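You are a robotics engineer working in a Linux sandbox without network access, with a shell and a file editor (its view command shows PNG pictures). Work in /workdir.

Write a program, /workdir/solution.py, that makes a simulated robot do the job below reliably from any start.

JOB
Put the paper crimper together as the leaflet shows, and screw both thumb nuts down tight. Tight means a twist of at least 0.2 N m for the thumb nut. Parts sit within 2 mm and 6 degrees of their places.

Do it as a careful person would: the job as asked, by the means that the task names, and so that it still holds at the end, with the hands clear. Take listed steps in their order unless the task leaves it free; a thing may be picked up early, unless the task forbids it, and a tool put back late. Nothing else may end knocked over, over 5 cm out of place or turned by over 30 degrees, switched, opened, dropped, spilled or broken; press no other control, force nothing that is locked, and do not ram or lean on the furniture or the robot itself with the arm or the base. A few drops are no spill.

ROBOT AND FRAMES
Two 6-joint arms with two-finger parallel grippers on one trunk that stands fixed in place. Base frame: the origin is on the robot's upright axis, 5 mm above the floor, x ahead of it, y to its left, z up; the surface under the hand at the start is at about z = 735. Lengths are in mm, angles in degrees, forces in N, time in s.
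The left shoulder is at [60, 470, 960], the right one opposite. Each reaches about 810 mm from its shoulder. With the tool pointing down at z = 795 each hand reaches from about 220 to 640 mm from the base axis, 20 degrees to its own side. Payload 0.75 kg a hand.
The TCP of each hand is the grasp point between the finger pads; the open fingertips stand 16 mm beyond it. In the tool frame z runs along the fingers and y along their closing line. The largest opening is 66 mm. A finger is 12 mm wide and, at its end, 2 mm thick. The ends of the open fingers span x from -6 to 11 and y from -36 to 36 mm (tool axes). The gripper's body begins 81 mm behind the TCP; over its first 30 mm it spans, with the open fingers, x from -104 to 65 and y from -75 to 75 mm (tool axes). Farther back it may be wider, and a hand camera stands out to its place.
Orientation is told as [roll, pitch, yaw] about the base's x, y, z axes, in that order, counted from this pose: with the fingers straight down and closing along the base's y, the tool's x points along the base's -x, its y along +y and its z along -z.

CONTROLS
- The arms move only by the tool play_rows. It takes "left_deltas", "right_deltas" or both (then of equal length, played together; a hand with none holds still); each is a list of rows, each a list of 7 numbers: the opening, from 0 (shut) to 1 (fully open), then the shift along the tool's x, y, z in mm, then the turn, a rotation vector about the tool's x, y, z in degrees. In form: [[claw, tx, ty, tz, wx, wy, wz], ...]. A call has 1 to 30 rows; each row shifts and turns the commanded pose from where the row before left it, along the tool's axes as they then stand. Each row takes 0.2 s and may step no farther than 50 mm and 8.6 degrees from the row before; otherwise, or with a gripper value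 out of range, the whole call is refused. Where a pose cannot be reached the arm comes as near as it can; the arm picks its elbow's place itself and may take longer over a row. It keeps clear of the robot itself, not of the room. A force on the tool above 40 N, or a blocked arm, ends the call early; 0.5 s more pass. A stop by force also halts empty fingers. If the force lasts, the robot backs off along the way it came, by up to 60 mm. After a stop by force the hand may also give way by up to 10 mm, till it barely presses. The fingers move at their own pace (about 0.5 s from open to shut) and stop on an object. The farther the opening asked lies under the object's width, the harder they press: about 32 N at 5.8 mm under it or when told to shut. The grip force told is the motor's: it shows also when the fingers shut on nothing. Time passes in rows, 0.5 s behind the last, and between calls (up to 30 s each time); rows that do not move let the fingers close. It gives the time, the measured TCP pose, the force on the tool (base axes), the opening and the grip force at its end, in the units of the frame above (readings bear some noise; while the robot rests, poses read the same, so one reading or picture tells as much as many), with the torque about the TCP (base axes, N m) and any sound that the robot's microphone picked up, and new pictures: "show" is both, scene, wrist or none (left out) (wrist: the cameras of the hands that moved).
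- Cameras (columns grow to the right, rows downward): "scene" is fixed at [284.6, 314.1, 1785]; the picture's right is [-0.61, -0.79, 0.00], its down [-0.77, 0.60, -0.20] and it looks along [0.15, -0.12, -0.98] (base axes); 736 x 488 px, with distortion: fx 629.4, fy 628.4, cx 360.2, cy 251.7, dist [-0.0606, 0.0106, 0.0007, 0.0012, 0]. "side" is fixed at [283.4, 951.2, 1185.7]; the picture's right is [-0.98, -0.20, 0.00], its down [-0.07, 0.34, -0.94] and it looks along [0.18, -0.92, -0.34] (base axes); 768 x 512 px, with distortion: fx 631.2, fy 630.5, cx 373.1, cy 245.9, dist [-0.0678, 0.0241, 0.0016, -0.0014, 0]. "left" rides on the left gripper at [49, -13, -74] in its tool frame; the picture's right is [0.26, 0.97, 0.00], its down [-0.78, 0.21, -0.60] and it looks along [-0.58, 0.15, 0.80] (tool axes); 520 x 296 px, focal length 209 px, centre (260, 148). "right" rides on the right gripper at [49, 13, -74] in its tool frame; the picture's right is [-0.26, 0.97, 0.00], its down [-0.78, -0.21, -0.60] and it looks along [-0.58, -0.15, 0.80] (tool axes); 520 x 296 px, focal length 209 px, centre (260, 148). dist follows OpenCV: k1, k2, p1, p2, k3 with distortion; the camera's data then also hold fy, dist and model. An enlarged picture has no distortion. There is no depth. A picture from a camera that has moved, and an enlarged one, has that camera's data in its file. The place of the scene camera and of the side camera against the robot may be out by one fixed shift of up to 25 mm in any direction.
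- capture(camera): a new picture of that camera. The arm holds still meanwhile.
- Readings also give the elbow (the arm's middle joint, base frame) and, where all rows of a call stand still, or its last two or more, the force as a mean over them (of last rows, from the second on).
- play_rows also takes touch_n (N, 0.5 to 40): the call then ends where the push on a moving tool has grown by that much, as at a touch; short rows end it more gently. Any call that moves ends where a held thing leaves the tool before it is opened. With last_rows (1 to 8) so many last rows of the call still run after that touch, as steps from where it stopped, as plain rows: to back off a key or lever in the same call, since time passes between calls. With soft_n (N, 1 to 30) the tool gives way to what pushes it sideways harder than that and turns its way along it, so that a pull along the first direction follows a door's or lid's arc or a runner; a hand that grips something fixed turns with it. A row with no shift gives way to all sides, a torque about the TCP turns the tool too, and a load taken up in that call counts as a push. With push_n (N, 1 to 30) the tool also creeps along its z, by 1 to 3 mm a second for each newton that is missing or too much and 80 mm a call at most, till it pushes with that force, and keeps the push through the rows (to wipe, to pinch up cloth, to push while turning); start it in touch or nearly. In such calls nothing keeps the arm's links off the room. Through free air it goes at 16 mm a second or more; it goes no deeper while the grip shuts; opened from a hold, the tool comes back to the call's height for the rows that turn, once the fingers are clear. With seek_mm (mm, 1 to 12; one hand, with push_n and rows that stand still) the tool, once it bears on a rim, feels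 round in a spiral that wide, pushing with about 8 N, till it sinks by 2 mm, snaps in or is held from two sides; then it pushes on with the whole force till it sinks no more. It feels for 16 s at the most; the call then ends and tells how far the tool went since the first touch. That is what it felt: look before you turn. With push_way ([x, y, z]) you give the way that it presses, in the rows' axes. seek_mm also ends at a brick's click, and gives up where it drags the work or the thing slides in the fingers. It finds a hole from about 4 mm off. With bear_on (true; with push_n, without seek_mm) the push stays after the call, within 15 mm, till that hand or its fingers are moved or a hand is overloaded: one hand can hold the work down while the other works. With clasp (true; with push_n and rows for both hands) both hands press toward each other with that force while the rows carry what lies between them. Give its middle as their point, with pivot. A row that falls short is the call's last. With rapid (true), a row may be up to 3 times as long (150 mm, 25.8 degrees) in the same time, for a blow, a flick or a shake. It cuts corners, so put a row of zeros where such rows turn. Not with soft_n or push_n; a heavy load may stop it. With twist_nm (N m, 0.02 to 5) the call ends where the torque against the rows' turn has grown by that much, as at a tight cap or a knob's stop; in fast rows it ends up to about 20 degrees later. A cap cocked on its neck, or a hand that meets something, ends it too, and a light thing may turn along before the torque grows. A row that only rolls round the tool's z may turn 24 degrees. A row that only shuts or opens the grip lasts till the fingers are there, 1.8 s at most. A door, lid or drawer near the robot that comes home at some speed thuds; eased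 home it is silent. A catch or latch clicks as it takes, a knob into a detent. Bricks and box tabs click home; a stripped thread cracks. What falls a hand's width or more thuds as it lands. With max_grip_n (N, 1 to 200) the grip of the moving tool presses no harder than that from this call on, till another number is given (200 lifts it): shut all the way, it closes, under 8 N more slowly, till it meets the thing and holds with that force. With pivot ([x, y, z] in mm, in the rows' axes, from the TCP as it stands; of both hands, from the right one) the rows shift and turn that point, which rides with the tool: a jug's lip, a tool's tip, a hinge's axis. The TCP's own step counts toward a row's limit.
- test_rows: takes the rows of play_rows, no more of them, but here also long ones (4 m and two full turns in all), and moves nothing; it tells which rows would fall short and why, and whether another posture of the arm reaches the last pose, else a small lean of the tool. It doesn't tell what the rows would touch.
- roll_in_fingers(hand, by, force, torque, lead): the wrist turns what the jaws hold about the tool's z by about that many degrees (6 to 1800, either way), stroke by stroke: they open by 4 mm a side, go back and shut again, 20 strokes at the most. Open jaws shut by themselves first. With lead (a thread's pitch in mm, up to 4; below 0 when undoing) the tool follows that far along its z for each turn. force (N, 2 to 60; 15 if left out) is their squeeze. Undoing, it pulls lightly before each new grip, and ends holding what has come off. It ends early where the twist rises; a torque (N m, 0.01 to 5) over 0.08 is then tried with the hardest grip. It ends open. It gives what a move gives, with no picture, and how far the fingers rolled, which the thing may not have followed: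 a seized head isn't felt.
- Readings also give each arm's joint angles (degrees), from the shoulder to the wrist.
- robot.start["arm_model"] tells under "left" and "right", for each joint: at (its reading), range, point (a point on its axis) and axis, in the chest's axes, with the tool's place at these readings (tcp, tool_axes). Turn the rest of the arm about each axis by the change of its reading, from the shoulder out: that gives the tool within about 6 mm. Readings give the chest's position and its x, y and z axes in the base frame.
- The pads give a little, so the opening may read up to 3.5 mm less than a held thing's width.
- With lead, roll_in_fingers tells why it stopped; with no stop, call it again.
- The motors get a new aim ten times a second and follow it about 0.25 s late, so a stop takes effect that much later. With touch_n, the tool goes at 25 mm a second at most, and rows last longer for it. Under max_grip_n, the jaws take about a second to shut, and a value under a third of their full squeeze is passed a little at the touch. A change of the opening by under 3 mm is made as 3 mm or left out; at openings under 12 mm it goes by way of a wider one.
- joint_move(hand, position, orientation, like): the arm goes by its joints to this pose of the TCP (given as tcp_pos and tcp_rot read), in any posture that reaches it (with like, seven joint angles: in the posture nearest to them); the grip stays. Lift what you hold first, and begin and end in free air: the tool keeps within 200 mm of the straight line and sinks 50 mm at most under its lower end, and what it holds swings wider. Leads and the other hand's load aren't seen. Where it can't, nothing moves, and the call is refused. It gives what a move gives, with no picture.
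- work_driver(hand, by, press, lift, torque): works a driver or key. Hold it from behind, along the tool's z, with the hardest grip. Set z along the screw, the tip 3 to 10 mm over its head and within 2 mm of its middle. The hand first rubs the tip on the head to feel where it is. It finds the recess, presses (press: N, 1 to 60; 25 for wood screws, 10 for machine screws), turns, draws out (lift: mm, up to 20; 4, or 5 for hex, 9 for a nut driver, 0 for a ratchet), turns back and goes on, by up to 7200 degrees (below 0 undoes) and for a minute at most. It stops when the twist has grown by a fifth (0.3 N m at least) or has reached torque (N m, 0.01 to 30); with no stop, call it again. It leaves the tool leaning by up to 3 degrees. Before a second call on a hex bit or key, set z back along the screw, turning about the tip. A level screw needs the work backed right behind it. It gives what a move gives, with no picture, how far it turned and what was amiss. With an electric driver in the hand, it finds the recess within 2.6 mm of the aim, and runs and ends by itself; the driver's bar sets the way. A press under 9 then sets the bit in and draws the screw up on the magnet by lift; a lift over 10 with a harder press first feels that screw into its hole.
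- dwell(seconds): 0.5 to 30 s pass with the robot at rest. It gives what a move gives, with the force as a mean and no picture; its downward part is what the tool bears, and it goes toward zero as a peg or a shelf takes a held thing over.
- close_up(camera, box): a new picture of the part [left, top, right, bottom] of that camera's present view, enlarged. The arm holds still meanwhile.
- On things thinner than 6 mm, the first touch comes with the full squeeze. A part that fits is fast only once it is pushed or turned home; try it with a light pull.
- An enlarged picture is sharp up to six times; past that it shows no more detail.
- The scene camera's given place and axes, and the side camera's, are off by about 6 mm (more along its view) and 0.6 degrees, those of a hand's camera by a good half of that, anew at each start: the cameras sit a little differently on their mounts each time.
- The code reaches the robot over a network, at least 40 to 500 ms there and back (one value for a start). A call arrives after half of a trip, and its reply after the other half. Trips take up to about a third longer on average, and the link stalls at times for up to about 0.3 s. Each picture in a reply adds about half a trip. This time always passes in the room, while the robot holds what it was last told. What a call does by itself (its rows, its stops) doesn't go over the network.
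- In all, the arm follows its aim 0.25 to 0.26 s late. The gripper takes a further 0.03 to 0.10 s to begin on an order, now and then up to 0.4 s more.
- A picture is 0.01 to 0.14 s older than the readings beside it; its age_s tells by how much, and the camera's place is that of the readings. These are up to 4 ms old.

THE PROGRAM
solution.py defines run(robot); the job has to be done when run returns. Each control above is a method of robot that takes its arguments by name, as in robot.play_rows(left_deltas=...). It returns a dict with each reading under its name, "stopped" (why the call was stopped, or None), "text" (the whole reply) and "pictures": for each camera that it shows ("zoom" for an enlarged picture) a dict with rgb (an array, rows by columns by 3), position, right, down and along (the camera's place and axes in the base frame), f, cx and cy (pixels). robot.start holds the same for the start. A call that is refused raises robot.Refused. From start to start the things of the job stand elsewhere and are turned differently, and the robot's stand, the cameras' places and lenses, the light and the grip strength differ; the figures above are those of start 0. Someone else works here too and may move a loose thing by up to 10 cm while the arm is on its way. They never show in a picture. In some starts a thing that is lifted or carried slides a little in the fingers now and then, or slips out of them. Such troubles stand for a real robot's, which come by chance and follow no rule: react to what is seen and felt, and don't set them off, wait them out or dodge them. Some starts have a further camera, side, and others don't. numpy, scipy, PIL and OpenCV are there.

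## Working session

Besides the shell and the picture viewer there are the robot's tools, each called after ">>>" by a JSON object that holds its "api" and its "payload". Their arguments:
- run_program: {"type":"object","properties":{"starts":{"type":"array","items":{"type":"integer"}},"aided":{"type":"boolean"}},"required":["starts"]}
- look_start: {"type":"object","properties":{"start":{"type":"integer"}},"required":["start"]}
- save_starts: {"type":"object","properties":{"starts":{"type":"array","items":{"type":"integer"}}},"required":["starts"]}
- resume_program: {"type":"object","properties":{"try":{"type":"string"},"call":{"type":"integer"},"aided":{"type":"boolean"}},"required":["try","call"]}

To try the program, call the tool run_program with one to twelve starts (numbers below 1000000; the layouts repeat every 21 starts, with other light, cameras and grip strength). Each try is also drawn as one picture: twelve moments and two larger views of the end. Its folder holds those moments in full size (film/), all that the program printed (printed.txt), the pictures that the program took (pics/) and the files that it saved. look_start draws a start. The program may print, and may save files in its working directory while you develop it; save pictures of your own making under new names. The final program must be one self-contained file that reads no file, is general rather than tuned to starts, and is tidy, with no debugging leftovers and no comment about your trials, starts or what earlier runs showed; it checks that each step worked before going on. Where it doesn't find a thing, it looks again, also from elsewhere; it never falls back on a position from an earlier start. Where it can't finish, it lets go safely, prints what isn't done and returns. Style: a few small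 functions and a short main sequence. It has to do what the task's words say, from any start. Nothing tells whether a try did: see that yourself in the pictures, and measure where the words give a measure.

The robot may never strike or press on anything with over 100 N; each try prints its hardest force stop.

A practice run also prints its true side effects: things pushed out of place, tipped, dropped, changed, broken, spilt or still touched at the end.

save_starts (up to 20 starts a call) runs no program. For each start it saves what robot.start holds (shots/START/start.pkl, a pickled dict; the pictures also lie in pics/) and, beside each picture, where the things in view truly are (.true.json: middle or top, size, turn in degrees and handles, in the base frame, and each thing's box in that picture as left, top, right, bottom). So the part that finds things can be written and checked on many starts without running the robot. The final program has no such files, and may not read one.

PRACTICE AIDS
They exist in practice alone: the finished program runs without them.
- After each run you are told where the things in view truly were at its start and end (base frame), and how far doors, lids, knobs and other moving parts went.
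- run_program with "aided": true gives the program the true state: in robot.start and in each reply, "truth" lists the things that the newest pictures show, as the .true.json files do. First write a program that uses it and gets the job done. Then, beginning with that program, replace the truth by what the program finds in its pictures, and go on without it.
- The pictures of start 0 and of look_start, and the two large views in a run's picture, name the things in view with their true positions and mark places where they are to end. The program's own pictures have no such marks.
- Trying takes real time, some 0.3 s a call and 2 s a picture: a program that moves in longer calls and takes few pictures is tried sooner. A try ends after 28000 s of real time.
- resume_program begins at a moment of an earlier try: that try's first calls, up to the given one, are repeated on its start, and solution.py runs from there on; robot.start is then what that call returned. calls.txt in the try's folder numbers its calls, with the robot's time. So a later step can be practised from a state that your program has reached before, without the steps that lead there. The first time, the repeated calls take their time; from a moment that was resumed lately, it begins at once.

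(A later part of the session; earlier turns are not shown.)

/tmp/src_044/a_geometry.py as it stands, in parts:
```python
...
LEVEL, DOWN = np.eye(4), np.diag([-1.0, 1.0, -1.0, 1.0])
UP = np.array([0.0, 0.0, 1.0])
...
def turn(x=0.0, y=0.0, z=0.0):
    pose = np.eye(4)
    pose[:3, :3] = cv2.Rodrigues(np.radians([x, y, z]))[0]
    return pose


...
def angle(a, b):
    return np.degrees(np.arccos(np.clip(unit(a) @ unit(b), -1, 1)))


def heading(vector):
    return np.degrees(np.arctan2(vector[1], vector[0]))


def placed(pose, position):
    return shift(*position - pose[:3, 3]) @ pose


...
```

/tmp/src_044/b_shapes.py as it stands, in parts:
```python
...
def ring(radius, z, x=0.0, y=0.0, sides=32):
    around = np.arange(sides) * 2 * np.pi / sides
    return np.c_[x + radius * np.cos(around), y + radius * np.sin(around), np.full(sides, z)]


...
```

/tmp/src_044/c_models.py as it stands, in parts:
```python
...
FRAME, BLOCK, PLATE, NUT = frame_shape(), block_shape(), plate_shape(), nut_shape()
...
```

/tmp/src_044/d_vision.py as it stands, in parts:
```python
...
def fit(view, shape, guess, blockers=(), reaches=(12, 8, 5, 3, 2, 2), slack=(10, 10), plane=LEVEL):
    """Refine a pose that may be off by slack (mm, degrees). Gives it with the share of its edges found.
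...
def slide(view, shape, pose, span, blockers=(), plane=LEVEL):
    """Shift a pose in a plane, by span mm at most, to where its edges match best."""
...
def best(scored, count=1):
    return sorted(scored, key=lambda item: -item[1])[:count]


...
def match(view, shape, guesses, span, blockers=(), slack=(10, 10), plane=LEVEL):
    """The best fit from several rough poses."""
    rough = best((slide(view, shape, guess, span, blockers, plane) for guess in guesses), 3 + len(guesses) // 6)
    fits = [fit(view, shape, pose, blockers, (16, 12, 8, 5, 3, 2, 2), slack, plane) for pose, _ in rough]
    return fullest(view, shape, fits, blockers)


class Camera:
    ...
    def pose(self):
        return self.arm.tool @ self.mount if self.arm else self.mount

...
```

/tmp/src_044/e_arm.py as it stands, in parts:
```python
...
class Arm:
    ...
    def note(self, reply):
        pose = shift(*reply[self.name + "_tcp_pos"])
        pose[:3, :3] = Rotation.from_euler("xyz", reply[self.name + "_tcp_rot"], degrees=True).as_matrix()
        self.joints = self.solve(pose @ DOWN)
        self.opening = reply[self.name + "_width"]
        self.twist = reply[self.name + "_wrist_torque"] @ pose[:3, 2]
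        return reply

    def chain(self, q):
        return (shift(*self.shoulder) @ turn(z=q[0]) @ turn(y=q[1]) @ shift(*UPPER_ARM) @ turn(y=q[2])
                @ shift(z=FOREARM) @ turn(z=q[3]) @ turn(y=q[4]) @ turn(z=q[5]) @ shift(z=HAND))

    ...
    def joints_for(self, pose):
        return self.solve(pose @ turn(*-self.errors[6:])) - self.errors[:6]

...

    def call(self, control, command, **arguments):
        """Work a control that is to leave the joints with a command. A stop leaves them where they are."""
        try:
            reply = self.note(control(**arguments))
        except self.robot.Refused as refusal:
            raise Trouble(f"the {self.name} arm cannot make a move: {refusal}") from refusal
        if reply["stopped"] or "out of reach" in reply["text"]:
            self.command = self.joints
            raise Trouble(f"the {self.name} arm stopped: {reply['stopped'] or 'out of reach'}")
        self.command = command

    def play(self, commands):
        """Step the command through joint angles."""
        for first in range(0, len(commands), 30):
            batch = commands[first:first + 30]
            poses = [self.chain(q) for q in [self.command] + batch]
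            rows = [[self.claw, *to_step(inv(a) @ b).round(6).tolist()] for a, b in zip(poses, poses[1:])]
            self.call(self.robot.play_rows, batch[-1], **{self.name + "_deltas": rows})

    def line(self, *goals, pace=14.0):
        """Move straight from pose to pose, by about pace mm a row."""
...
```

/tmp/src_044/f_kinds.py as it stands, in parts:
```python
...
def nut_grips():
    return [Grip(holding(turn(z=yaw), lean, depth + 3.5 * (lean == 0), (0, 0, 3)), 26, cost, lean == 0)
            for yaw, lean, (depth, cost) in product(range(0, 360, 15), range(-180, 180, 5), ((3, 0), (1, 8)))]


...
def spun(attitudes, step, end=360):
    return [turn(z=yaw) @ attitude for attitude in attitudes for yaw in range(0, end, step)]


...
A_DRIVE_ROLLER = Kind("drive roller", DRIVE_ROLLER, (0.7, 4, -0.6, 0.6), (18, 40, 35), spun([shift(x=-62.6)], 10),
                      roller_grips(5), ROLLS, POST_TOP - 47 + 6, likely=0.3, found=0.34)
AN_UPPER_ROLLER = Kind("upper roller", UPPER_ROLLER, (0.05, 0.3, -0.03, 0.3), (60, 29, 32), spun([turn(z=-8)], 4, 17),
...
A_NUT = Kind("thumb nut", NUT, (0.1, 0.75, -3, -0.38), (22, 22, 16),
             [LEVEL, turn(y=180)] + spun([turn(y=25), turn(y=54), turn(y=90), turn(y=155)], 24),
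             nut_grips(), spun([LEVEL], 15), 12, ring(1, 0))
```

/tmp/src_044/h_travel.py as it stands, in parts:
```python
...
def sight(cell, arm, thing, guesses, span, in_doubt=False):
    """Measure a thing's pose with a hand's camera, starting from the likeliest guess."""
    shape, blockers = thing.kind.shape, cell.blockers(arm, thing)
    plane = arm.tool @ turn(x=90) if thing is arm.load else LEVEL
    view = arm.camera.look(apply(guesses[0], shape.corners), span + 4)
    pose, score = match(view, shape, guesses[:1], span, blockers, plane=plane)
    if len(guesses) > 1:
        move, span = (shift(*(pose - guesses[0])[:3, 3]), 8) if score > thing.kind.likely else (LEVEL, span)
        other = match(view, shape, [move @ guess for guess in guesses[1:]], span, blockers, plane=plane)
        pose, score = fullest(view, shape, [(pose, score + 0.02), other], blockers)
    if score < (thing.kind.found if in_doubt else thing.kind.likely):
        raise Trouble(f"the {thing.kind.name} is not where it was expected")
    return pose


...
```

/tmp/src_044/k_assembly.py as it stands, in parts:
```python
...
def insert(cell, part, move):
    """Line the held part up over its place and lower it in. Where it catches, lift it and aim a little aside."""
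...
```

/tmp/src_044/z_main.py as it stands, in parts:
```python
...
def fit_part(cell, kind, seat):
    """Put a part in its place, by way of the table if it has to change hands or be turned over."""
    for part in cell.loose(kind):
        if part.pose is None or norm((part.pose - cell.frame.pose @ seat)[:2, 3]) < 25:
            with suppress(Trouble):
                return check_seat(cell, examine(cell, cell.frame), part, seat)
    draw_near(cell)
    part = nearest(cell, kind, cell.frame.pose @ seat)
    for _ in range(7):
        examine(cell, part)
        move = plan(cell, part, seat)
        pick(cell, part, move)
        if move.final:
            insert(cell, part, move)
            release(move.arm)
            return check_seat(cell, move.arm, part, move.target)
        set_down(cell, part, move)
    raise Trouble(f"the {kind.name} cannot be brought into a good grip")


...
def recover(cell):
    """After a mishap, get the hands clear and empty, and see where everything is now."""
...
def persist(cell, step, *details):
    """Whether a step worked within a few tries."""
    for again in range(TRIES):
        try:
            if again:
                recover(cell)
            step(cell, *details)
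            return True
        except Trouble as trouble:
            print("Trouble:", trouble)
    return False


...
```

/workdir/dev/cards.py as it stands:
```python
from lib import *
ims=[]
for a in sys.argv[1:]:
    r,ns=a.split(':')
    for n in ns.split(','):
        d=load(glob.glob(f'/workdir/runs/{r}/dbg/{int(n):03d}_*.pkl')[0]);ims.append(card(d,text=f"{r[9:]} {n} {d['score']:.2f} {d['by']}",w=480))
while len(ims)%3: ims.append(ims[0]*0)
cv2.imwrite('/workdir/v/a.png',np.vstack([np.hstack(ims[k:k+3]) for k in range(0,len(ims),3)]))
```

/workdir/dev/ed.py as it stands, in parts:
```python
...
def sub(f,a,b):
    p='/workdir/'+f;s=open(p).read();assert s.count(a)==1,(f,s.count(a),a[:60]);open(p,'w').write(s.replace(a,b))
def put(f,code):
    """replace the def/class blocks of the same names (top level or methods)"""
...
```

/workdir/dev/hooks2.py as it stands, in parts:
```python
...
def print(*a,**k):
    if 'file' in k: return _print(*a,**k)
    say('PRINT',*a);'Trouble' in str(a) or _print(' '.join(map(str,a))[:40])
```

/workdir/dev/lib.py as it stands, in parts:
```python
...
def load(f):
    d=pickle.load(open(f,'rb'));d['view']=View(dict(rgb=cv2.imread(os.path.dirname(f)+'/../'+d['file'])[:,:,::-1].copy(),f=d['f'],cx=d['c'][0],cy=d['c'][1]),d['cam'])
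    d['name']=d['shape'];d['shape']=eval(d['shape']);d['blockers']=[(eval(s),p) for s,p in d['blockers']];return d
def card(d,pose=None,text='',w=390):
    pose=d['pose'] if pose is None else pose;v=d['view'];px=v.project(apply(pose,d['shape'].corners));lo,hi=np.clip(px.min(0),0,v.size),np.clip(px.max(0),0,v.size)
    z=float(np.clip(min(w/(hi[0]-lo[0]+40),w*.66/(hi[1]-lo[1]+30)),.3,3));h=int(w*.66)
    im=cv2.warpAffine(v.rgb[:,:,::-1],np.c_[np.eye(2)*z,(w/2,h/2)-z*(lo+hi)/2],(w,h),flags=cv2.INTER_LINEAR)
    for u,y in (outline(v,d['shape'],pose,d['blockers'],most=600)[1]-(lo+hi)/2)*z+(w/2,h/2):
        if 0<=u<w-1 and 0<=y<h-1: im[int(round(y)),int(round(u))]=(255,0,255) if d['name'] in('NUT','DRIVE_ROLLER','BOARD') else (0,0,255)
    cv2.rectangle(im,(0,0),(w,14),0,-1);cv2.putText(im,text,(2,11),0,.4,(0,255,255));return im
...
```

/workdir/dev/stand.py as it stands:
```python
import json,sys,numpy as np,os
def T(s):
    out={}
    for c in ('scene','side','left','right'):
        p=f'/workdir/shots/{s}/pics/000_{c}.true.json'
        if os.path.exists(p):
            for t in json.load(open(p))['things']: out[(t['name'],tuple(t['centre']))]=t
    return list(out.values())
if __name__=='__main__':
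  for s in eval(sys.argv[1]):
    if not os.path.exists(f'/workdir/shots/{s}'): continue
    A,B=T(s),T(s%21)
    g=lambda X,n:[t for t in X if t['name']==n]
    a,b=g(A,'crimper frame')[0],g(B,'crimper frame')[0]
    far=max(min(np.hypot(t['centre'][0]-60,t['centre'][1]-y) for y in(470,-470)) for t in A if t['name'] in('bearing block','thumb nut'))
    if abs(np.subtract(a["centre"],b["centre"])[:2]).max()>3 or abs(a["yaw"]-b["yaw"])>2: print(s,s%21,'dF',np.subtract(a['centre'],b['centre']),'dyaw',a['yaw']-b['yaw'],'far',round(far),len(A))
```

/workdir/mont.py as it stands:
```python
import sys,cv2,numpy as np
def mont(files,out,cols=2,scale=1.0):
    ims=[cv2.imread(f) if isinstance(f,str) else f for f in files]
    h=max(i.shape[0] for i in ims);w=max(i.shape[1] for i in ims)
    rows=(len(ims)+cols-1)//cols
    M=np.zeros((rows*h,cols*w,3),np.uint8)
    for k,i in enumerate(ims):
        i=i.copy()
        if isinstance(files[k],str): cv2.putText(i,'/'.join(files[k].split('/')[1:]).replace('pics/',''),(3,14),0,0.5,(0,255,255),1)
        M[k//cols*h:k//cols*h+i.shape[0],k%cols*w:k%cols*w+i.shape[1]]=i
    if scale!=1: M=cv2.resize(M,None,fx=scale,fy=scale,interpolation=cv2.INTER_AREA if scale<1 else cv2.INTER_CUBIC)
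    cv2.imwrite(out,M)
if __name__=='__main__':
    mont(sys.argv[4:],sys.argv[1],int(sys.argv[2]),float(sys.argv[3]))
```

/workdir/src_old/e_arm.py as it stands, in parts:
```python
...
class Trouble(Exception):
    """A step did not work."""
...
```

View /workdir/runs/045_start317/film.png

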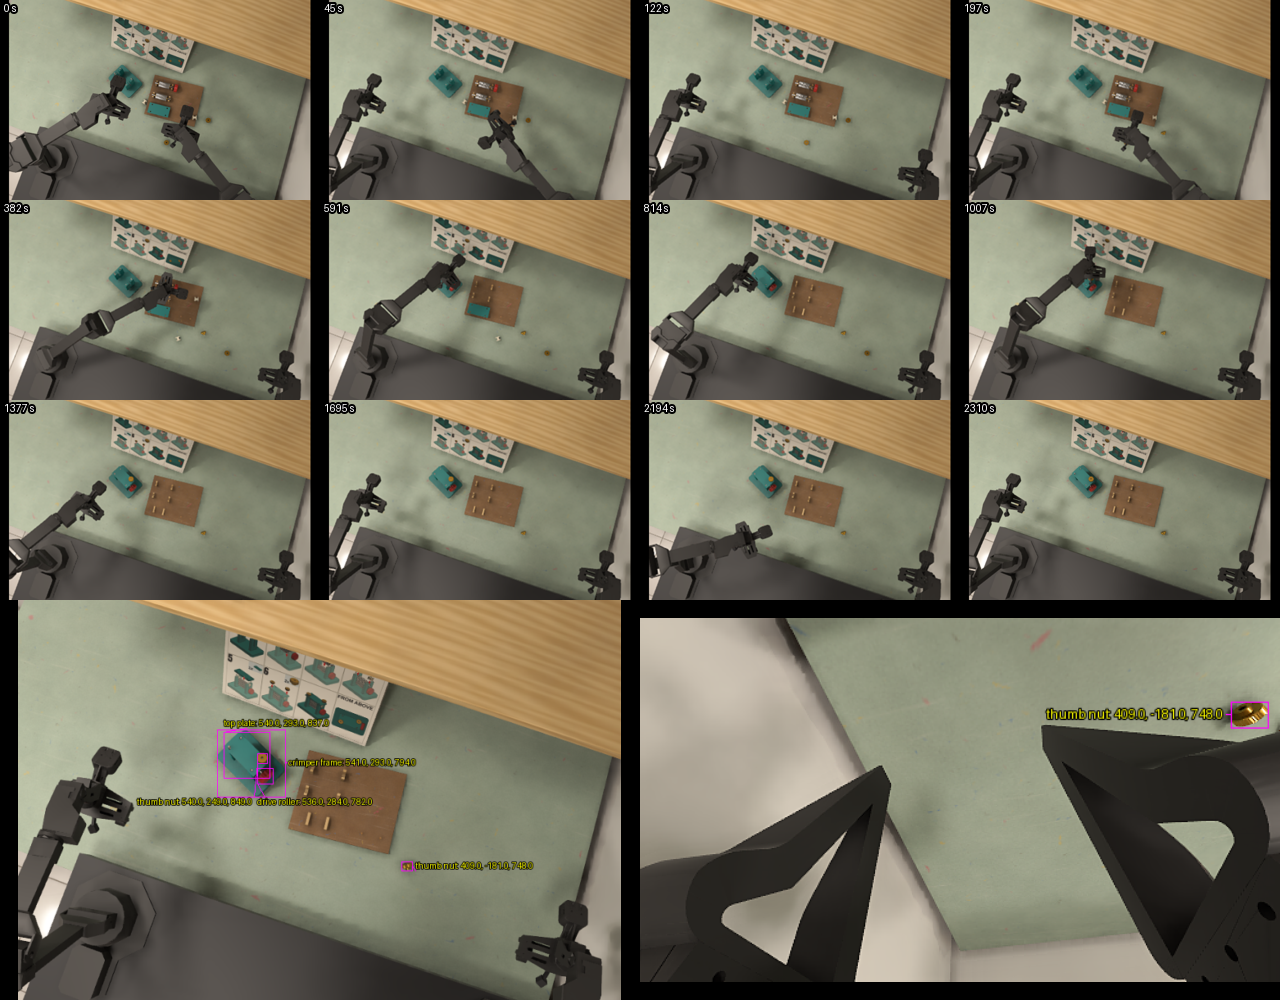

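```bash
cd /workdir/dev && cat > /tmp/q.py <<'E'
from lib import *
L=[]
for f in sorted(glob.glob('/workdir/runs/045_start317/dbg/*_NUT.pkl'),key=lambda f:int(f.split('/')[-1].split('_')[0])):
    d=pickle.load(open(f,'rb'))
    if norm(d['pose'][:2,3]-(409,-181))<30 and d['call']>140 and d['call']<935: print(f.split('/')[-1],d['call'],round(d['score'],2),d['pose'][:3,3],round(angle(d['pose'][:3,2],UP)),round(norm((d['cam']-d['pose'])[:3,3])));L.append(f.split('/')[-1].split('_')[0])
print(','.join(L))
os.system('python cards.py 045_start317:'+','.join(L[-9:]))
E
cp /tmp/q.py q.py; python q.py
```

```text
114_NUT.pkl 207 0.45 [ 408.4 -177.8  748.3] 154 1357
151_NUT.pkl 262 0.45 [ 409.47 -176.54  748.48] 55 1356
252_NUT.pkl 501 0.34 [ 407.87 -180.47  737.22] 25 357
253_NUT.pkl 510 0.48 [ 409.94 -178.56  745.39] 26 367
254_NUT.pkl 514 0.5 [ 414.23 -174.59  747.11] 92 425
255_NUT.pkl 523 0.36 [ 411.82 -175.32  748.55] 93 305
257_NUT.pkl 533 0.35 [ 413.61 -180.75  734.64] 27 316
312_NUT.pkl 859 0.32 [ 406.   -179.96  739.57] 25 354
313_NUT.pkl 868 0.48 [ 410.98 -178.43  745.18] 26 366
314_NUT.pkl 872 0.48 [ 415.33 -174.61  746.42] 92 426
315_NUT.pkl 881 0.31 [ 408.38 -180.93  739.39] 91 315
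317_NUT.pkl 891 0.34 [ 415.09 -178.97  738.28] 153 312
114,151,252,253,254,255,257,312,313,314,315,317
```

View /workdir/v/a.png

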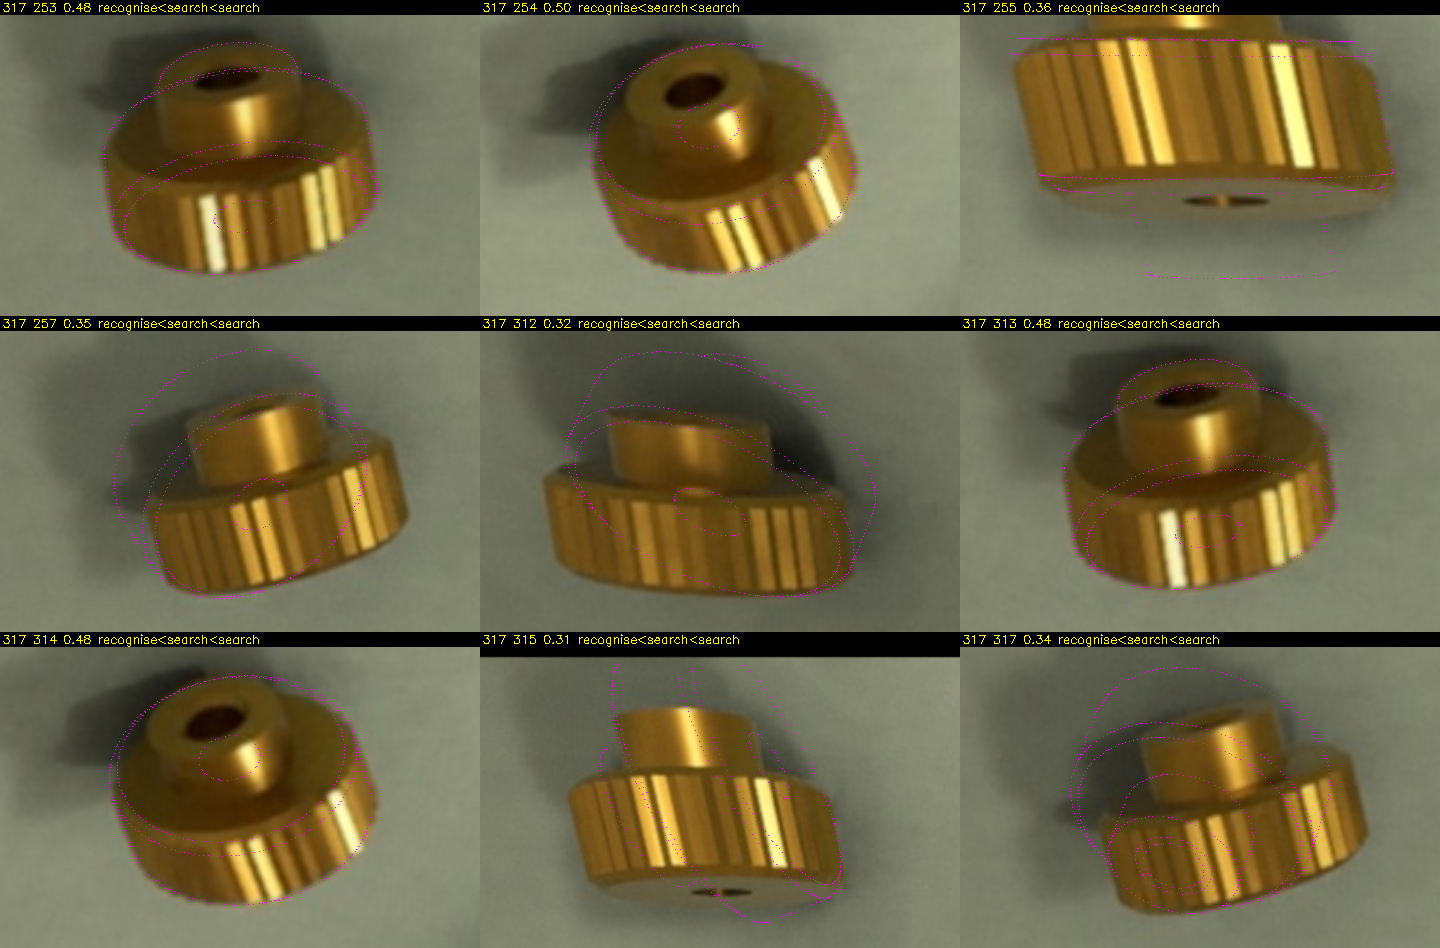

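```bash
cd /workdir/dev && cat > q.py <<'E'
from lib import *
ims=[]
for n in (114,151,252,253,254,255,257,315,317):
    d=load(f'/workdir/runs/045_start317/dbg/{n}_NUT.pkl');v=d['view'];sl,pl=d['slack']
    R=[slide(v,NUT,g,d['span'],d['blockers'],pl) for g in d['guesses']];order=np.argsort([-r[1] for r in R])
    F=[fit(v,NUT,R[k][0],d['blockers'],(16,12,8,5,3,2,2),sl,pl) for k in order]
    print(n,'span %.1f'%d['span'],'scale %.1f'%(v.f/norm((d['cam']-d['pose'])[:3,3])),d['guesses'][0][:3,3],[(i,'%.2f %.2f'%(R[order[i]][1],F[i][1]),round(heading(F[i][0][:,2]))) for i in range(len(F)) if abs(angle(F[i][0][:3,2],UP)-90)<10 and F[i][1]>.3][:5])
    G=[placed(a,np.array([409,-181,748.])) for a in spun([turn(y=90)],6)]
    F=[fit(v,NUT,slide(v,NUT,g,9,d['blockers'])[0],d['blockers'],(16,12,8,5,3,2,2),sl,pl) for g in G];p,s=best(F)[0];print('   fine',round(s,2),p[:3,3],round(heading(p[:,2])),round(angle(p[:3,2],UP)))
    ims.append(card(d,p,f'{n} {s:.2f}',480))
cv2.imwrite('/workdir/v/a.png',np.vstack([np.hstack(ims[k:k+3]) for k in range(0,len(ims),3)]))
E
python q.py
```

```text
114 span 7.2 scale 2.8 [ 408.83 -179.18  740.3 ] [(2, '0.57 0.42', -142), (48, '0.42 0.42', 41), (49, '0.42 0.40', 32), (50, '0.41 0.32', -48), (51, '0.39 0.36', -71)]
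   fine 0.49 [ 405.79 -179.17  749.86] 37 85
151 span 7.2 scale 2.8 [ 408.83 -179.18  740.3 ] [(1, '0.57 0.44', -143), (47, '0.42 0.43', 40), (49, '0.42 0.35', 31), (50, '0.41 0.33', -50), (51, '0.40 0.38', -69)]
   fine 0.5 [ 405.67 -178.93  751.25] 36 85
252 span 11.1 scale 3.1 [ 413.8  -179.91  740.3 ] [(0, '0.49 0.34', -144), (15, '0.45 0.33', 45), (25, '0.43 0.30', 144), (32, '0.42 0.31', 26), (45, '0.38 0.30', -71)]
   fine 0.45 [ 408.38 -179.29  745.47] 37 84
253 span 12.1 scale 3.4 [ 416.4  -175.71  740.3 ] [(0, '0.62 0.45', -144), (21, '0.51 0.42', 26), (27, '0.50 0.31', 167), (28, '0.50 0.35', -171), (32, '0.48 0.44', 42)]
   fine 0.47 [ 405.14 -180.89  749.97] 37 89
254 span 16.2 scale 2.9 [ 419.18 -170.3   740.3 ] [(0, '0.65 0.51', -143), (12, '0.58 0.38', -120), (16, '0.56 0.41', 44), (18, '0.56 0.36', -170), (21, '0.55 0.32', 24)]
   fine 0.56 [ 410.   -177.76  746.8 ] 37 81
255 span 8.4 scale 4.1 [ 412.61 -180.53  740.3 ] [(3, '0.42 0.38', -144), (7, '0.41 0.30', 146), (51, '0.35 0.35', 31)]
   fine 0.43 [ 407.3  -178.33  748.47] 35 84
257 span 8.3 scale 4.0 [ 413.11 -174.39  740.3 ] [(21, '0.44 0.35', -142), (33, '0.42 0.32', 27), (35, '0.42 0.38', -51), (38, '0.41 0.34', 45)]
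   fine 0.48 [ 409.63 -178.04  746.24] 37 83
315 span 8.4 scale 4.0 [ 410.56 -180.48  740.3 ] [(3, '0.42 0.33', 144), (11, '0.41 0.38', -144), (55, '0.34 0.33', 31), (58, '0.31 0.40', 40)]
   fine 0.42 [ 407.08 -178.38  748.16] 36 84
317 span 8.3 scale 4.0 [ 413.11 -174.4   740.3 ] [(21, '0.43 0.33', -142), (34, '0.42 0.38', -51), (38, '0.41 0.30', 26), (43, '0.39 0.39', 42)]
   fine 0.48 [ 409.14 -178.02  746.87] 36 83
```

View /workdir/v/a.png

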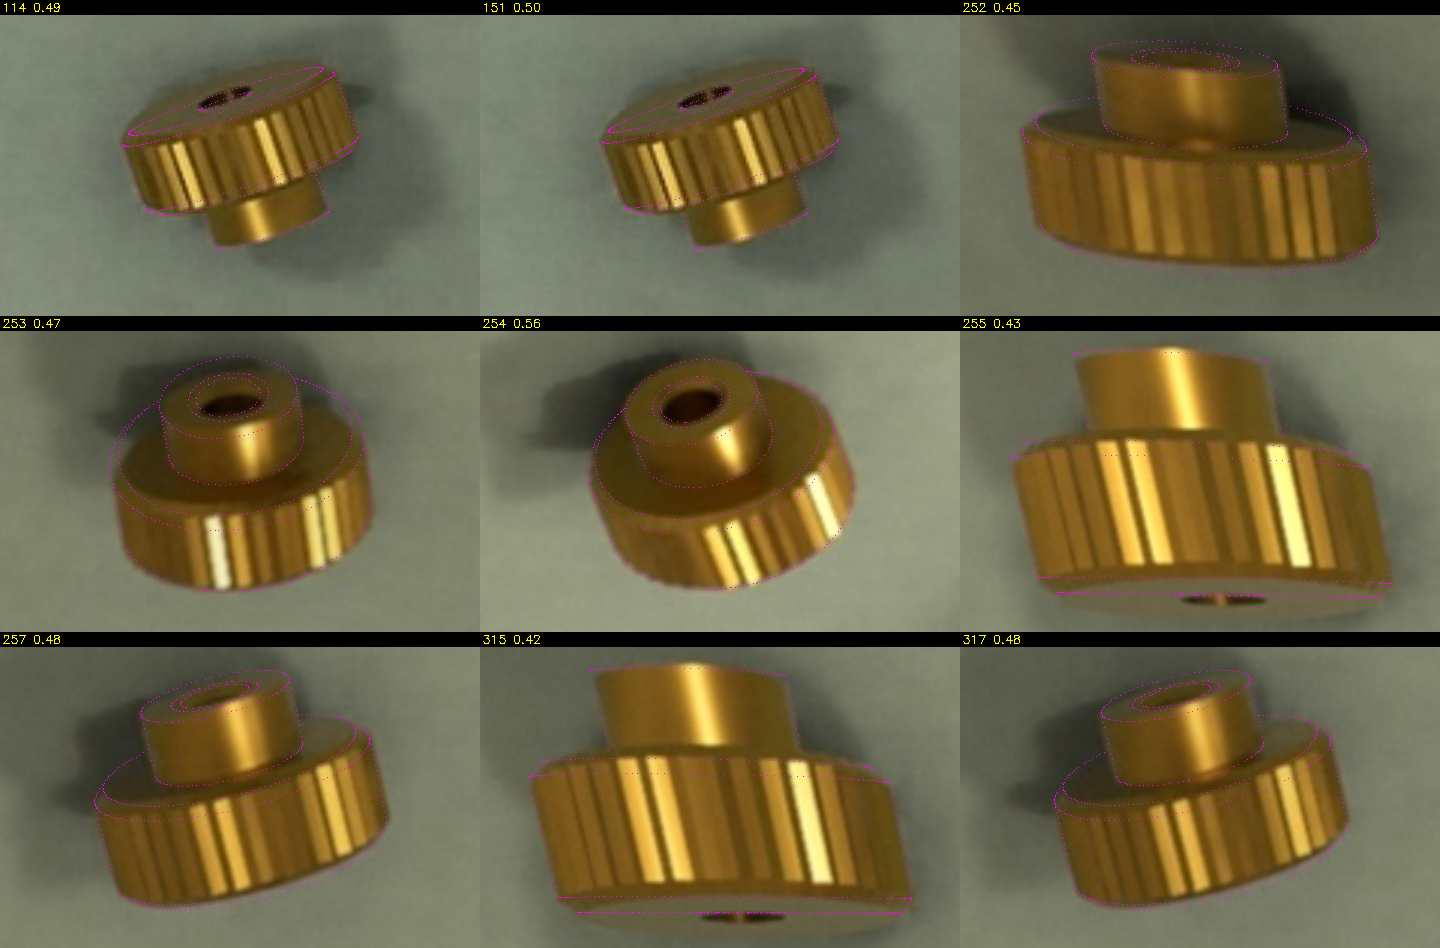

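```bash
cd /workdir/dev && cat > q.py <<'E'
from lib import *
from collections import defaultdict
S=defaultdict(list)
for f in sorted(glob.glob('/workdir/runs/0[34]*/dbg/*_NUT.pkl')):
    d=pickle.load(open(f,'rb'));t=angle(d['pose'][:3,2],UP);by=d['by'].split('<')[-1] if d['by'].startswith('sight') else 'search'+str(norm((d['cam']-d['pose'])[:3,3])>700)
    if d['score']>.4: S[by,int(np.digitize(t,[10,40,70,110,165]))].append((d['score'],f))
for k in sorted(S): print(k,len(S[k]),np.percentile([s for s,_ in S[k]],[0,10,50,90]))
for k in S:
    if k[1]==3 and not k[0].startswith('search'): print(k,[(round(float(s),2),f[14:-8].replace('_start','_').replace('/dbg/',':')) for s,f in S[k]])
E
python q.py
```

```text
('check_hold', 0) 1184 [0.5  0.62 0.82 0.85]
('check_hold', 1) 28 [0.56 0.61 0.82 0.86]
('check_hold', 2) 6 [0.78 0.78 0.87 0.91]
('check_hold', 3) 34 [0.73 0.75 0.79 0.86]
('check_hold', 4) 2 [0.77 0.77 0.77 0.77]
('check_hold', 5) 2 [0.83 0.83 0.84 0.84]
('check_seat', 0) 118 [0.51 0.81 0.83 0.86]
('examine', 0) 486 [0.65 0.71 0.75 0.8 ]
('examine', 1) 4 [0.42 0.46 0.56 0.6 ]
('examine', 2) 19 [0.76 0.76 0.78 0.83]
('examine', 3) 32 [0.45 0.68 0.76 0.81]
('examine', 4) 1 [0.76 0.76 0.76 0.76]
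('examine', 5) 58 [0.47 0.64 0.69 0.77]
('grip_nut', 0) 2514 [0.79 0.83 0.85 0.87]
('screw_down', 0) 232 [0.81 0.85 0.87 0.88]
('searchFalse', 1) 8 [0.48 0.48 0.48 0.49]
('searchFalse', 3) 10 [0.44 0.45 0.47 0.49]
('searchFalse', 5) 8 [0.63 0.63 0.64 0.67]
('searchTrue', 0) 444 [0.57 0.72 0.79 0.89]
('searchTrue', 1) 5 [0.7  0.71 0.75 0.78]
('searchTrue', 2) 39 [0.44 0.74 0.75 0.82]
('searchTrue', 3) 4 [0.44 0.44 0.45 0.46]
('searchTrue', 4) 4 [0.43 0.43 0.44 0.45]
('searchTrue', 5) 32 [0.65 0.67 0.74 0.77]
('take_hold', 0) 484 [0.65 0.72 0.8  0.85]
('take_hold', 2) 20 [0.75 0.78 0.82 0.85]
('take_hold', 3) 32 [0.72 0.8  0.84 0.87]
('take_hold', 4) 2 [0.7  0.71 0.74 0.77]
('take_hold', 5) 30 [0.69 0.73 0.79 0.83]
('check_hold', 3) [(0.9, '032_111:183'), (0.9, '032_111:184'), (0.82, '032_112:245'), (0.81, '032_112:246'), (0.8, '035_128:010'), (0.75, '035_128:011'), (0.85, '043_1032:186'), (0.85, '043_1032:187'), (0.85, '043_1032:203'), (0.84, '043_1032:204'), (0.77, '043_1032:275'), (0.77, '043_1032:276'), (0.86, '044_300:179'), (0.85, '044_300:180'), (0.75, '045_309:425'), (0.75, '045_309:426'), (0.86, '045_309:446'), (0.85, '045_309:447'), (0.79, '045_310:381'), (0.79, '045_310:382'), (0.76, '045_312:296'), (0.76, '045_312:297'), (0.73, '045_312:355'), (0.73, '045_312:356'), (0.85, '045_313:119'), (0.85, '045_313:120'), (0.79, '045_315:302'), (0.79, '045_315:303'), (0.79, '045_315:356'), (0.79, '045_315:357'), (0.77, '045_320:232'), (0.76, '045_320:233'), (0.77, '045_321:302'), (0.77, '045_321:303')]
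('examine', 3) [(0.7, '032_111:185'), (0.45, '032_111:186'), (0.71, '032_112:247'), (0.72, '032_112:248'), (0.71, '035_128:012'), (0.71, '035_128:013'), (0.79, '043_1032:188'), (0.79, '043_1032:189'), (0.81, '043_1032:205'), (0.8, '043_1032:206'), (0.81, '043_1032:277'), (0.8, '043_1032:278'), (0.69, '044_300:181'), (0.47, '044_300:182'), (0.82, '045_309:427'), (0.83, '045_309:428'), (0.76, '045_309:448'), (0.75, '045_309:449'), (0.81, '045_310:383'), (0.81, '045_310:384'), (0.75, '045_312:298'), (0.76, '045_312:299'), (0.78, '045_312:357'), (0.5, '045_312:358'), (0.68, '045_315:304'), (0.68, '045_315:305'), (0.76, '045_315:358'), (0.76, '045_315:359'), (0.79, '045_320:234'), (0.79, '045_320:235'), (0.68, '045_321:304'), (0.68, '045_321:305')]
('take_hold', 3) [(0.76, '032_111:187'), (0.82, '032_111:188'), (0.79, '032_112:249'), (0.84, '032_112:250'), (0.84, '035_128:014'), (0.87, '035_128:015'), (0.82, '043_1032:190'), (0.87, '043_1032:191'), (0.82, '043_1032:207'), (0.88, '043_1032:208'), (0.81, '043_1032:279'), (0.86, '043_1032:280'), (0.72, '044_300:183'), (0.81, '044_300:184'), (0.85, '045_309:429'), (0.87, '045_309:430'), (0.87, '045_309:450'), (0.9, '045_309:451'), (0.84, '045_310:385'), (0.87, '045_310:386'), (0.81, '045_312:300'), (0.85, '045_312:301'), (0.81, '045_312:359'), (0.85, '045_312:360'), (0.84, '045_315:306'), (0.87, '045_315:307'), (0.8, '045_315:360'), (0.85, '045_315:361'), (0.82, '045_320:236'), (0.85, '045_320:237'), (0.86, '045_321:306'), (0.9, '045_321:307')]
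```

```bash
cd /workdir/dev && cat > q.py <<'E'
from lib import *
for n in (114,151,252,253,254,255,257,315,317):
    d=load(f'/workdir/runs/045_start317/dbg/{n}_NUT.pkl');v=d['view'];sl,pl=d['slack'];o=[]
    for yaw in (36,41):
      g=slide(v,NUT,placed(turn(z=yaw)@turn(y=90),np.array([409,-181,748.])),9,d['blockers'])
      for re in ((16,12,8,5,3,2,2),(8,5,3,2,2),(5,3,2,2)):
        p,s=fit(v,NUT,g[0],d['blockers'],re,sl,pl);o.append('%.2f/%.0f'%(s,angle(p[:3,2],UP)))
      o.append('sl %.2f |'%g[1])
    print(n,*o,v.rgb.shape)
E
python q.py; python - <<'E'
import pickle,glob,numpy as np
# false nut candidates in searches
L=[]
for f in sorted(glob.glob('/workdir/runs/04[345]*/dbg/*_NUT.pkl')):
    d=pickle.load(open(f,'rb'))
    if d['by'].startswith('recog') and d['score']<.57 and '317' not in f: L.append(round(float(d['score']),2))
print(len(L),sorted(L)[-30:])
E
```

```text
114 0.48/86 0.49/85 0.47/86 sl 0.56 | 0.49/85 0.48/85 0.42/87 sl 0.56 | (486, 736, 3)
151 0.50/85 0.50/85 0.49/85 sl 0.56 | 0.50/85 0.50/85 0.43/87 sl 0.57 | (486, 736, 3)
252 0.45/84 0.35/88 0.35/90 sl 0.48 | 0.44/83 0.36/86 0.33/89 sl 0.51 | (296, 520, 3)
253 0.47/89 0.47/90 0.47/90 sl 0.57 | 0.48/88 0.47/89 0.43/90 sl 0.57 | (296, 520, 3)
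254 0.56/81 0.56/81 0.48/85 sl 0.60 | 0.48/84 0.47/87 0.47/88 sl 0.60 | (296, 520, 3)
255 0.43/84 0.38/86 0.37/87 sl 0.48 | 0.42/84 0.37/85 0.29/88 sl 0.46 | (296, 520, 3)
257 0.48/83 0.41/88 0.39/88 sl 0.48 | 0.45/84 0.44/85 0.41/88 sl 0.45 | (296, 520, 3)
315 0.42/84 0.40/87 0.40/87 sl 0.49 | 0.42/84 0.38/86 0.36/86 sl 0.44 | (296, 520, 3)
317 0.48/83 0.38/88 0.38/88 sl 0.47 | 0.42/84 0.39/86 0.38/88 sl 0.46 | (296, 520, 3)
0 []
```

```bash
cd /workdir/dev && cat > q.py <<'E'
from lib import *
from collections import defaultdict
S=defaultdict(dict)
for f in sorted(glob.glob('/workdir/runs/0[34]*/dbg/*.pkl')):
    d=pickle.load(open(f,'rb'));by=d['by'].split('<')[-1]
    if by in('examine','check_seat'): k=(f[:28],d['file']);S[d['shape'],by][k]=max(S[d['shape'],by].get(k,0),d['score'])
for k in sorted(S): print(k,len(S[k]),np.sort(list(S[k].values()))[:22])
E
python q.py; cat srch.py
```

```text
('BLOCK', 'check_seat') 118 [0.25 0.69 0.71 0.72 0.72 0.73 0.74 0.74 0.74 0.74 0.75 0.75 0.75 0.75 0.75 0.75 0.76 0.76 0.77 0.77 0.77 0.77]
('BLOCK', 'examine') 259 [0.08 0.13 0.32 0.67 0.7  0.72 0.72 0.72 0.72 0.72 0.73 0.73 0.74 0.74 0.74 0.74 0.75 0.75 0.76 0.76 0.77 0.78]
('BOARD', 'examine') 32 [0.76 0.76 0.77 0.77 0.77 0.78 0.79 0.8  0.8  0.8  0.81 0.81 0.81 0.81 0.82 0.82 0.83 0.83 0.83 0.84 0.84 0.85]
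('CLOSED_FRAME', 'examine') 21 [0.67 0.68 0.69 0.7  0.7  0.7  0.71 0.72 0.73 0.74 0.74 0.74 0.74 0.74 0.74 0.75 0.75 0.75 0.75 0.76 0.8 ]
('DRIVE_ROLLER', 'check_seat') 59 [0.5  0.5  0.5  0.51 0.51 0.51 0.51 0.52 0.52 0.52 0.52 0.53 0.53 0.54 0.54 0.54 0.55 0.55 0.55 0.55 0.55 0.55]
('DRIVE_ROLLER', 'examine') 111 [0.38 0.39 0.4  0.42 0.44 0.44 0.44 0.44 0.45 0.45 0.46 0.46 0.47 0.47 0.47 0.48 0.49 0.49 0.49 0.49 0.49 0.49]
('FRAME', 'examine') 34 [0.72 0.72 0.75 0.75 0.76 0.76 0.76 0.78 0.78 0.78 0.79 0.79 0.79 0.79 0.79 0.79 0.79 0.79 0.8  0.8  0.8  0.8 ]
('NUT', 'check_seat') 135 [0.11 0.15 0.16 0.16 0.17 0.17 0.17 0.17 0.18 0.19 0.19 0.2  0.2  0.2  0.2  0.2  0.21 0.51 0.74 0.75 0.76 0.78]
('NUT', 'examine') 303 [0.08 0.11 0.55 0.55 0.56 0.64 0.65 0.65 0.65 0.66 0.66 0.66 0.66 0.67 0.67 0.67 0.67 0.68 0.68 0.68 0.68 0.68]
('PLATE', 'check_seat') 58 [0.79 0.84 0.84 0.85 0.85 0.86 0.86 0.86 0.86 0.87 0.87 0.87 0.87 0.87 0.87 0.88 0.88 0.88 0.88 0.88 0.88 0.88]
('PLATE', 'examine') 63 [0.76 0.86 0.86 0.86 0.87 0.9  0.9  0.91 0.91 0.92 0.92 0.92 0.92 0.93 0.93 0.93 0.93 0.93 0.93 0.94 0.94 0.94]
('UPPER_ROLLER', 'check_seat') 59 [0.52 0.53 0.54 0.54 0.55 0.56 0.56 0.56 0.56 0.57 0.57 0.57 0.58 0.58 0.58 0.58 0.58 0.58 0.58 0.59 0.59 0.59]
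('UPPER_ROLLER', 'examine') 80 [0.06 0.39 0.39 0.4  0.42 0.44 0.45 0.45 0.46 0.46 0.47 0.47 0.47 0.49 0.49 0.49 0.51 0.52 0.53 0.53 0.53 0.54]
import os,sys
os.environ['OMP_NUM_THREADS']='1';os.environ['OPENBLAS_NUM_THREADS']='1'
import lib
from offline import *
from stand import T
cv2.setNumThreads(1)
if sys.argv[1]=='old':
    for f in sorted(glob.glob('/tmp/src_036/*.py')): exec(compile(open(f).read(),f,'exec'),lib.__dict__)
LF=pickle.load(open('/tmp/leaf.pkl','rb'));R={};rec=lib.recognise;log=[]
def spy(c,cam,t,p):
    r=rec(c,cam,t,p);log.append((t.kind.name,*r));return r
lib.recognise=spy
for n in (eval(sys.argv[2]) if len(sys.argv)>2 else sorted(map(int,os.listdir('../shots')))):
    t=time.time();log=[];c=lib.Cell(Fake(n));lib.search(c,c.scene)
    R[n]=dict(things=[(x.kind.name,x.pose,None if x.pose is None else apply(x.pose,np.mean(x.kind.shape.bounds,axis=0))) for x in c.things],log=log,t=time.time()-t)
    pickle.dump(R,open(f'/tmp/srch_{sys.argv[1]}.pkl','wb'))
```

```bash
cd /workdir/dev && cat > /tmp/e.py <<'E'
from ed import *
sub('src/f_kinds.py','''[LEVEL, turn(y=180)] + spun([turn(y=25), turn(y=54), turn(y=90), turn(y=155)], 24),
             nut_grips(), spun([LEVEL], 15), 12, ring(1, 0))''','''[LEVEL, turn(y=180)] + spun([turn(y=25), turn(y=155)], 24) + spun([turn(y=54), turn(y=87)], 10),
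             nut_grips(), spun([LEVEL], 15), 12, ring(1, 0), found=0.4)''')
sub('src/h_travel.py','(thing.kind.found if in_doubt else thing.kind.likely)','thing.kind.likely * (1.2 if in_doubt else 1)')
s=open('/workdir/src/f_kinds.py').read().replace('likely=0.3,','likely=0.29,');open('/workdir/src/f_kinds.py','w').write(s)
put('src/e_arm.py','''
    def call(self, control, command, **arguments):
        """Work a control that is to leave the joints with a command. A stop leaves them where they are."""
        reply = self.note(control(**arguments))
        if reply["stopped"] or "out of reach" in reply["text"]:
            self.command = self.joints
            raise Trouble(f"the {self.name} arm stopped: {reply['stopped'] or 'out of reach'}")
        self.command = command

    def jump(self, goal):
        """Go through free air by the joints, which also sets the command afresh; if that is refused, by rows."""
        q = self.joints_for(goal)
        pose, self.trim = self.chain(q) @ DOWN, np.zeros(6)
        try:
            self.call(self.robot.joint_move, q, hand=self.name, position=pose[:3, 3].tolist(),
                      orientation=Rotation.from_matrix(pose[:3, :3]).as_euler("xyz", degrees=True).tolist(),
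                      like=np.insert(q * (self.side, 1, 1, self.side, 1, self.side), 2, 0).tolist())
        except self.robot.Refused:
            self.play(list(np.linspace(self.command, q, int(abs(q - self.command).sum() / 3) + 2)))
''')
sub('src/z_main.py','except Trouble as trouble:','except (Trouble, cell.robot.Refused) as trouble:')
sub('src/z_main.py','''    with suppress(Trouble):
        recover(cell)''','''    with suppress(Trouble, robot.Refused):
        recover(cell)''')
E
cp /tmp/e.py e.py; python e.py; cat > q.py <<'E'
from lib import *
for n in ['045_start317:%d'%n for n in (114,151,252,253,254,255,257,315,317)]+['032_start111:186','044_start300:182','045_start312:358']:
    r,n=n.split(':');d=load(f'/workdir/runs/{r}/dbg/{n}_NUT.pkl');v=d['view'];sl,pl=d['slack'];t=time.time()
    p,s=match(v,NUT,[placed(r,d['guesses'][0][:3,3]) for r in A_NUT.rests],d['span'],d['blockers'],sl,pl);print(n,round(s,2),p[:3,3],round(heading(p[:,2])),round(angle(p[:3,2],UP)),'%.1fs'%(time.time()-t))
E
python q.py; cd ..; grep -n "SET_DOWN\|PICK\|STOP\|SCRAMBLED\|PRINT\|STEP" runs/045_start316/log.txt | cut -c1-220 | sed -n '20,48p'
```

```text
114 0.51 [ 407.15 -181.05  737.71] 37 84 0.7s
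151 0.51 [ 406.29 -179.71  746.3 ] 38 85 0.7s
252 0.65 [ 407.68 -178.95  746.72] 39 78 1.8s
253 0.67 [ 408.38 -179.27  747.21] 39 78 1.4s
254 0.68 [ 409.64 -178.02  747.34] 39 78 1.7s
255 0.49 [ 410.31 -181.15  739.77] 39 80 1.9s
257 0.64 [ 409.37 -178.1   747.01] 39 78 1.1s
315 0.41 [ 407.13 -178.45  747.87] 35 84 1.9s
317 0.62 [ 409.22 -178.    746.99] 39 78 1.1s
186 0.7 [296.29 -40.12 755.02] 60 90 0.7s
182 0.7 [300.41 -41.26 753.34] 61 90 1.0s
358 0.73 [329.13  20.35 755.59] 84 90 1.0s
128:[460] STEP fit_part bearing block t 755.4
130:[464] PICK bearing block: [298.6 -87.9 754.4] yaw 98.8 tilt 0.2 | left lean 15 w 20 cost 9 final True t 762.3
141:[499] STEP fit_part bearing block t 823.0
143:[503] PICK bearing block: [ 336.5 -226.4  754.4] yaw 125.4 tilt 179.7 | right lean 30 w 20 cost 29 final False t 830.1
146:[515] SET_DOWN [320.   50.  758.6] yaw 180.0 tilt 100.0 t 859.8
149:[528] PICK bearing block: [321.6  46.3 757.4] yaw -178.8 tilt 90.5 | left lean 40 w 20 cost 19 final False t 888.4
152:[540] SET_DOWN [320.   50.  754.4] yaw -30.0 tilt 0.0 t 914.6
155:[552] PICK bearing block: [322.9  49.9 754.4] yaw -30.2 tilt 0.4 | left lean 0 w 20 cost 0 final True t 943.0
166:[581] STEP fit_part top plate t 990.2
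168:[585] PICK top plate: [446.9 -58.1 769.4] yaw -91.2 tilt 0.2 | left lean 30 w 54 cost 10 final True t 996.6
184:[634] STEP fasten  t 1077.2
186:[638] PICK thumb nut: [309.  -20.3 756.9] yaw 1.8 tilt 47.1 | right lean 18 w 26 cost 7 final False t 1084.3
189:[649] SET_DOWN [295.   20.  754.4] yaw 90.0 tilt 0.0 t 1108.2
190:[650] play_rows STOP stopped in row 7 (right hand): the held thing left the tool; the commanded pose is now the measured one | right joints allow a turn about the tool's z of: [120.0, -220.0] / heard: thud / stopped 
191:[650] PRINT Trouble: the right arm stopped: stopped in row 7 (right hand): the held thing left the tool; the commanded pose is now the measured one
206:[676] PRINT Trouble: no hand can take the thumb nut
221:[700] PRINT Trouble: no hand can take the thumb nut
236:[724] PRINT Trouble: no hand can take the thumb nut
251:[748] PRINT Trouble: no hand can take the thumb nut
266:[772] PRINT Trouble: no hand can take the thumb nut
281:[796] PRINT Trouble: no hand can take the thumb nut
296:[820] PRINT Trouble: no hand can take the thumb nut
304:[828] PRINT Not done: screw the first thumb nut down, screw the second thumb nut down, put the parts board back
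```

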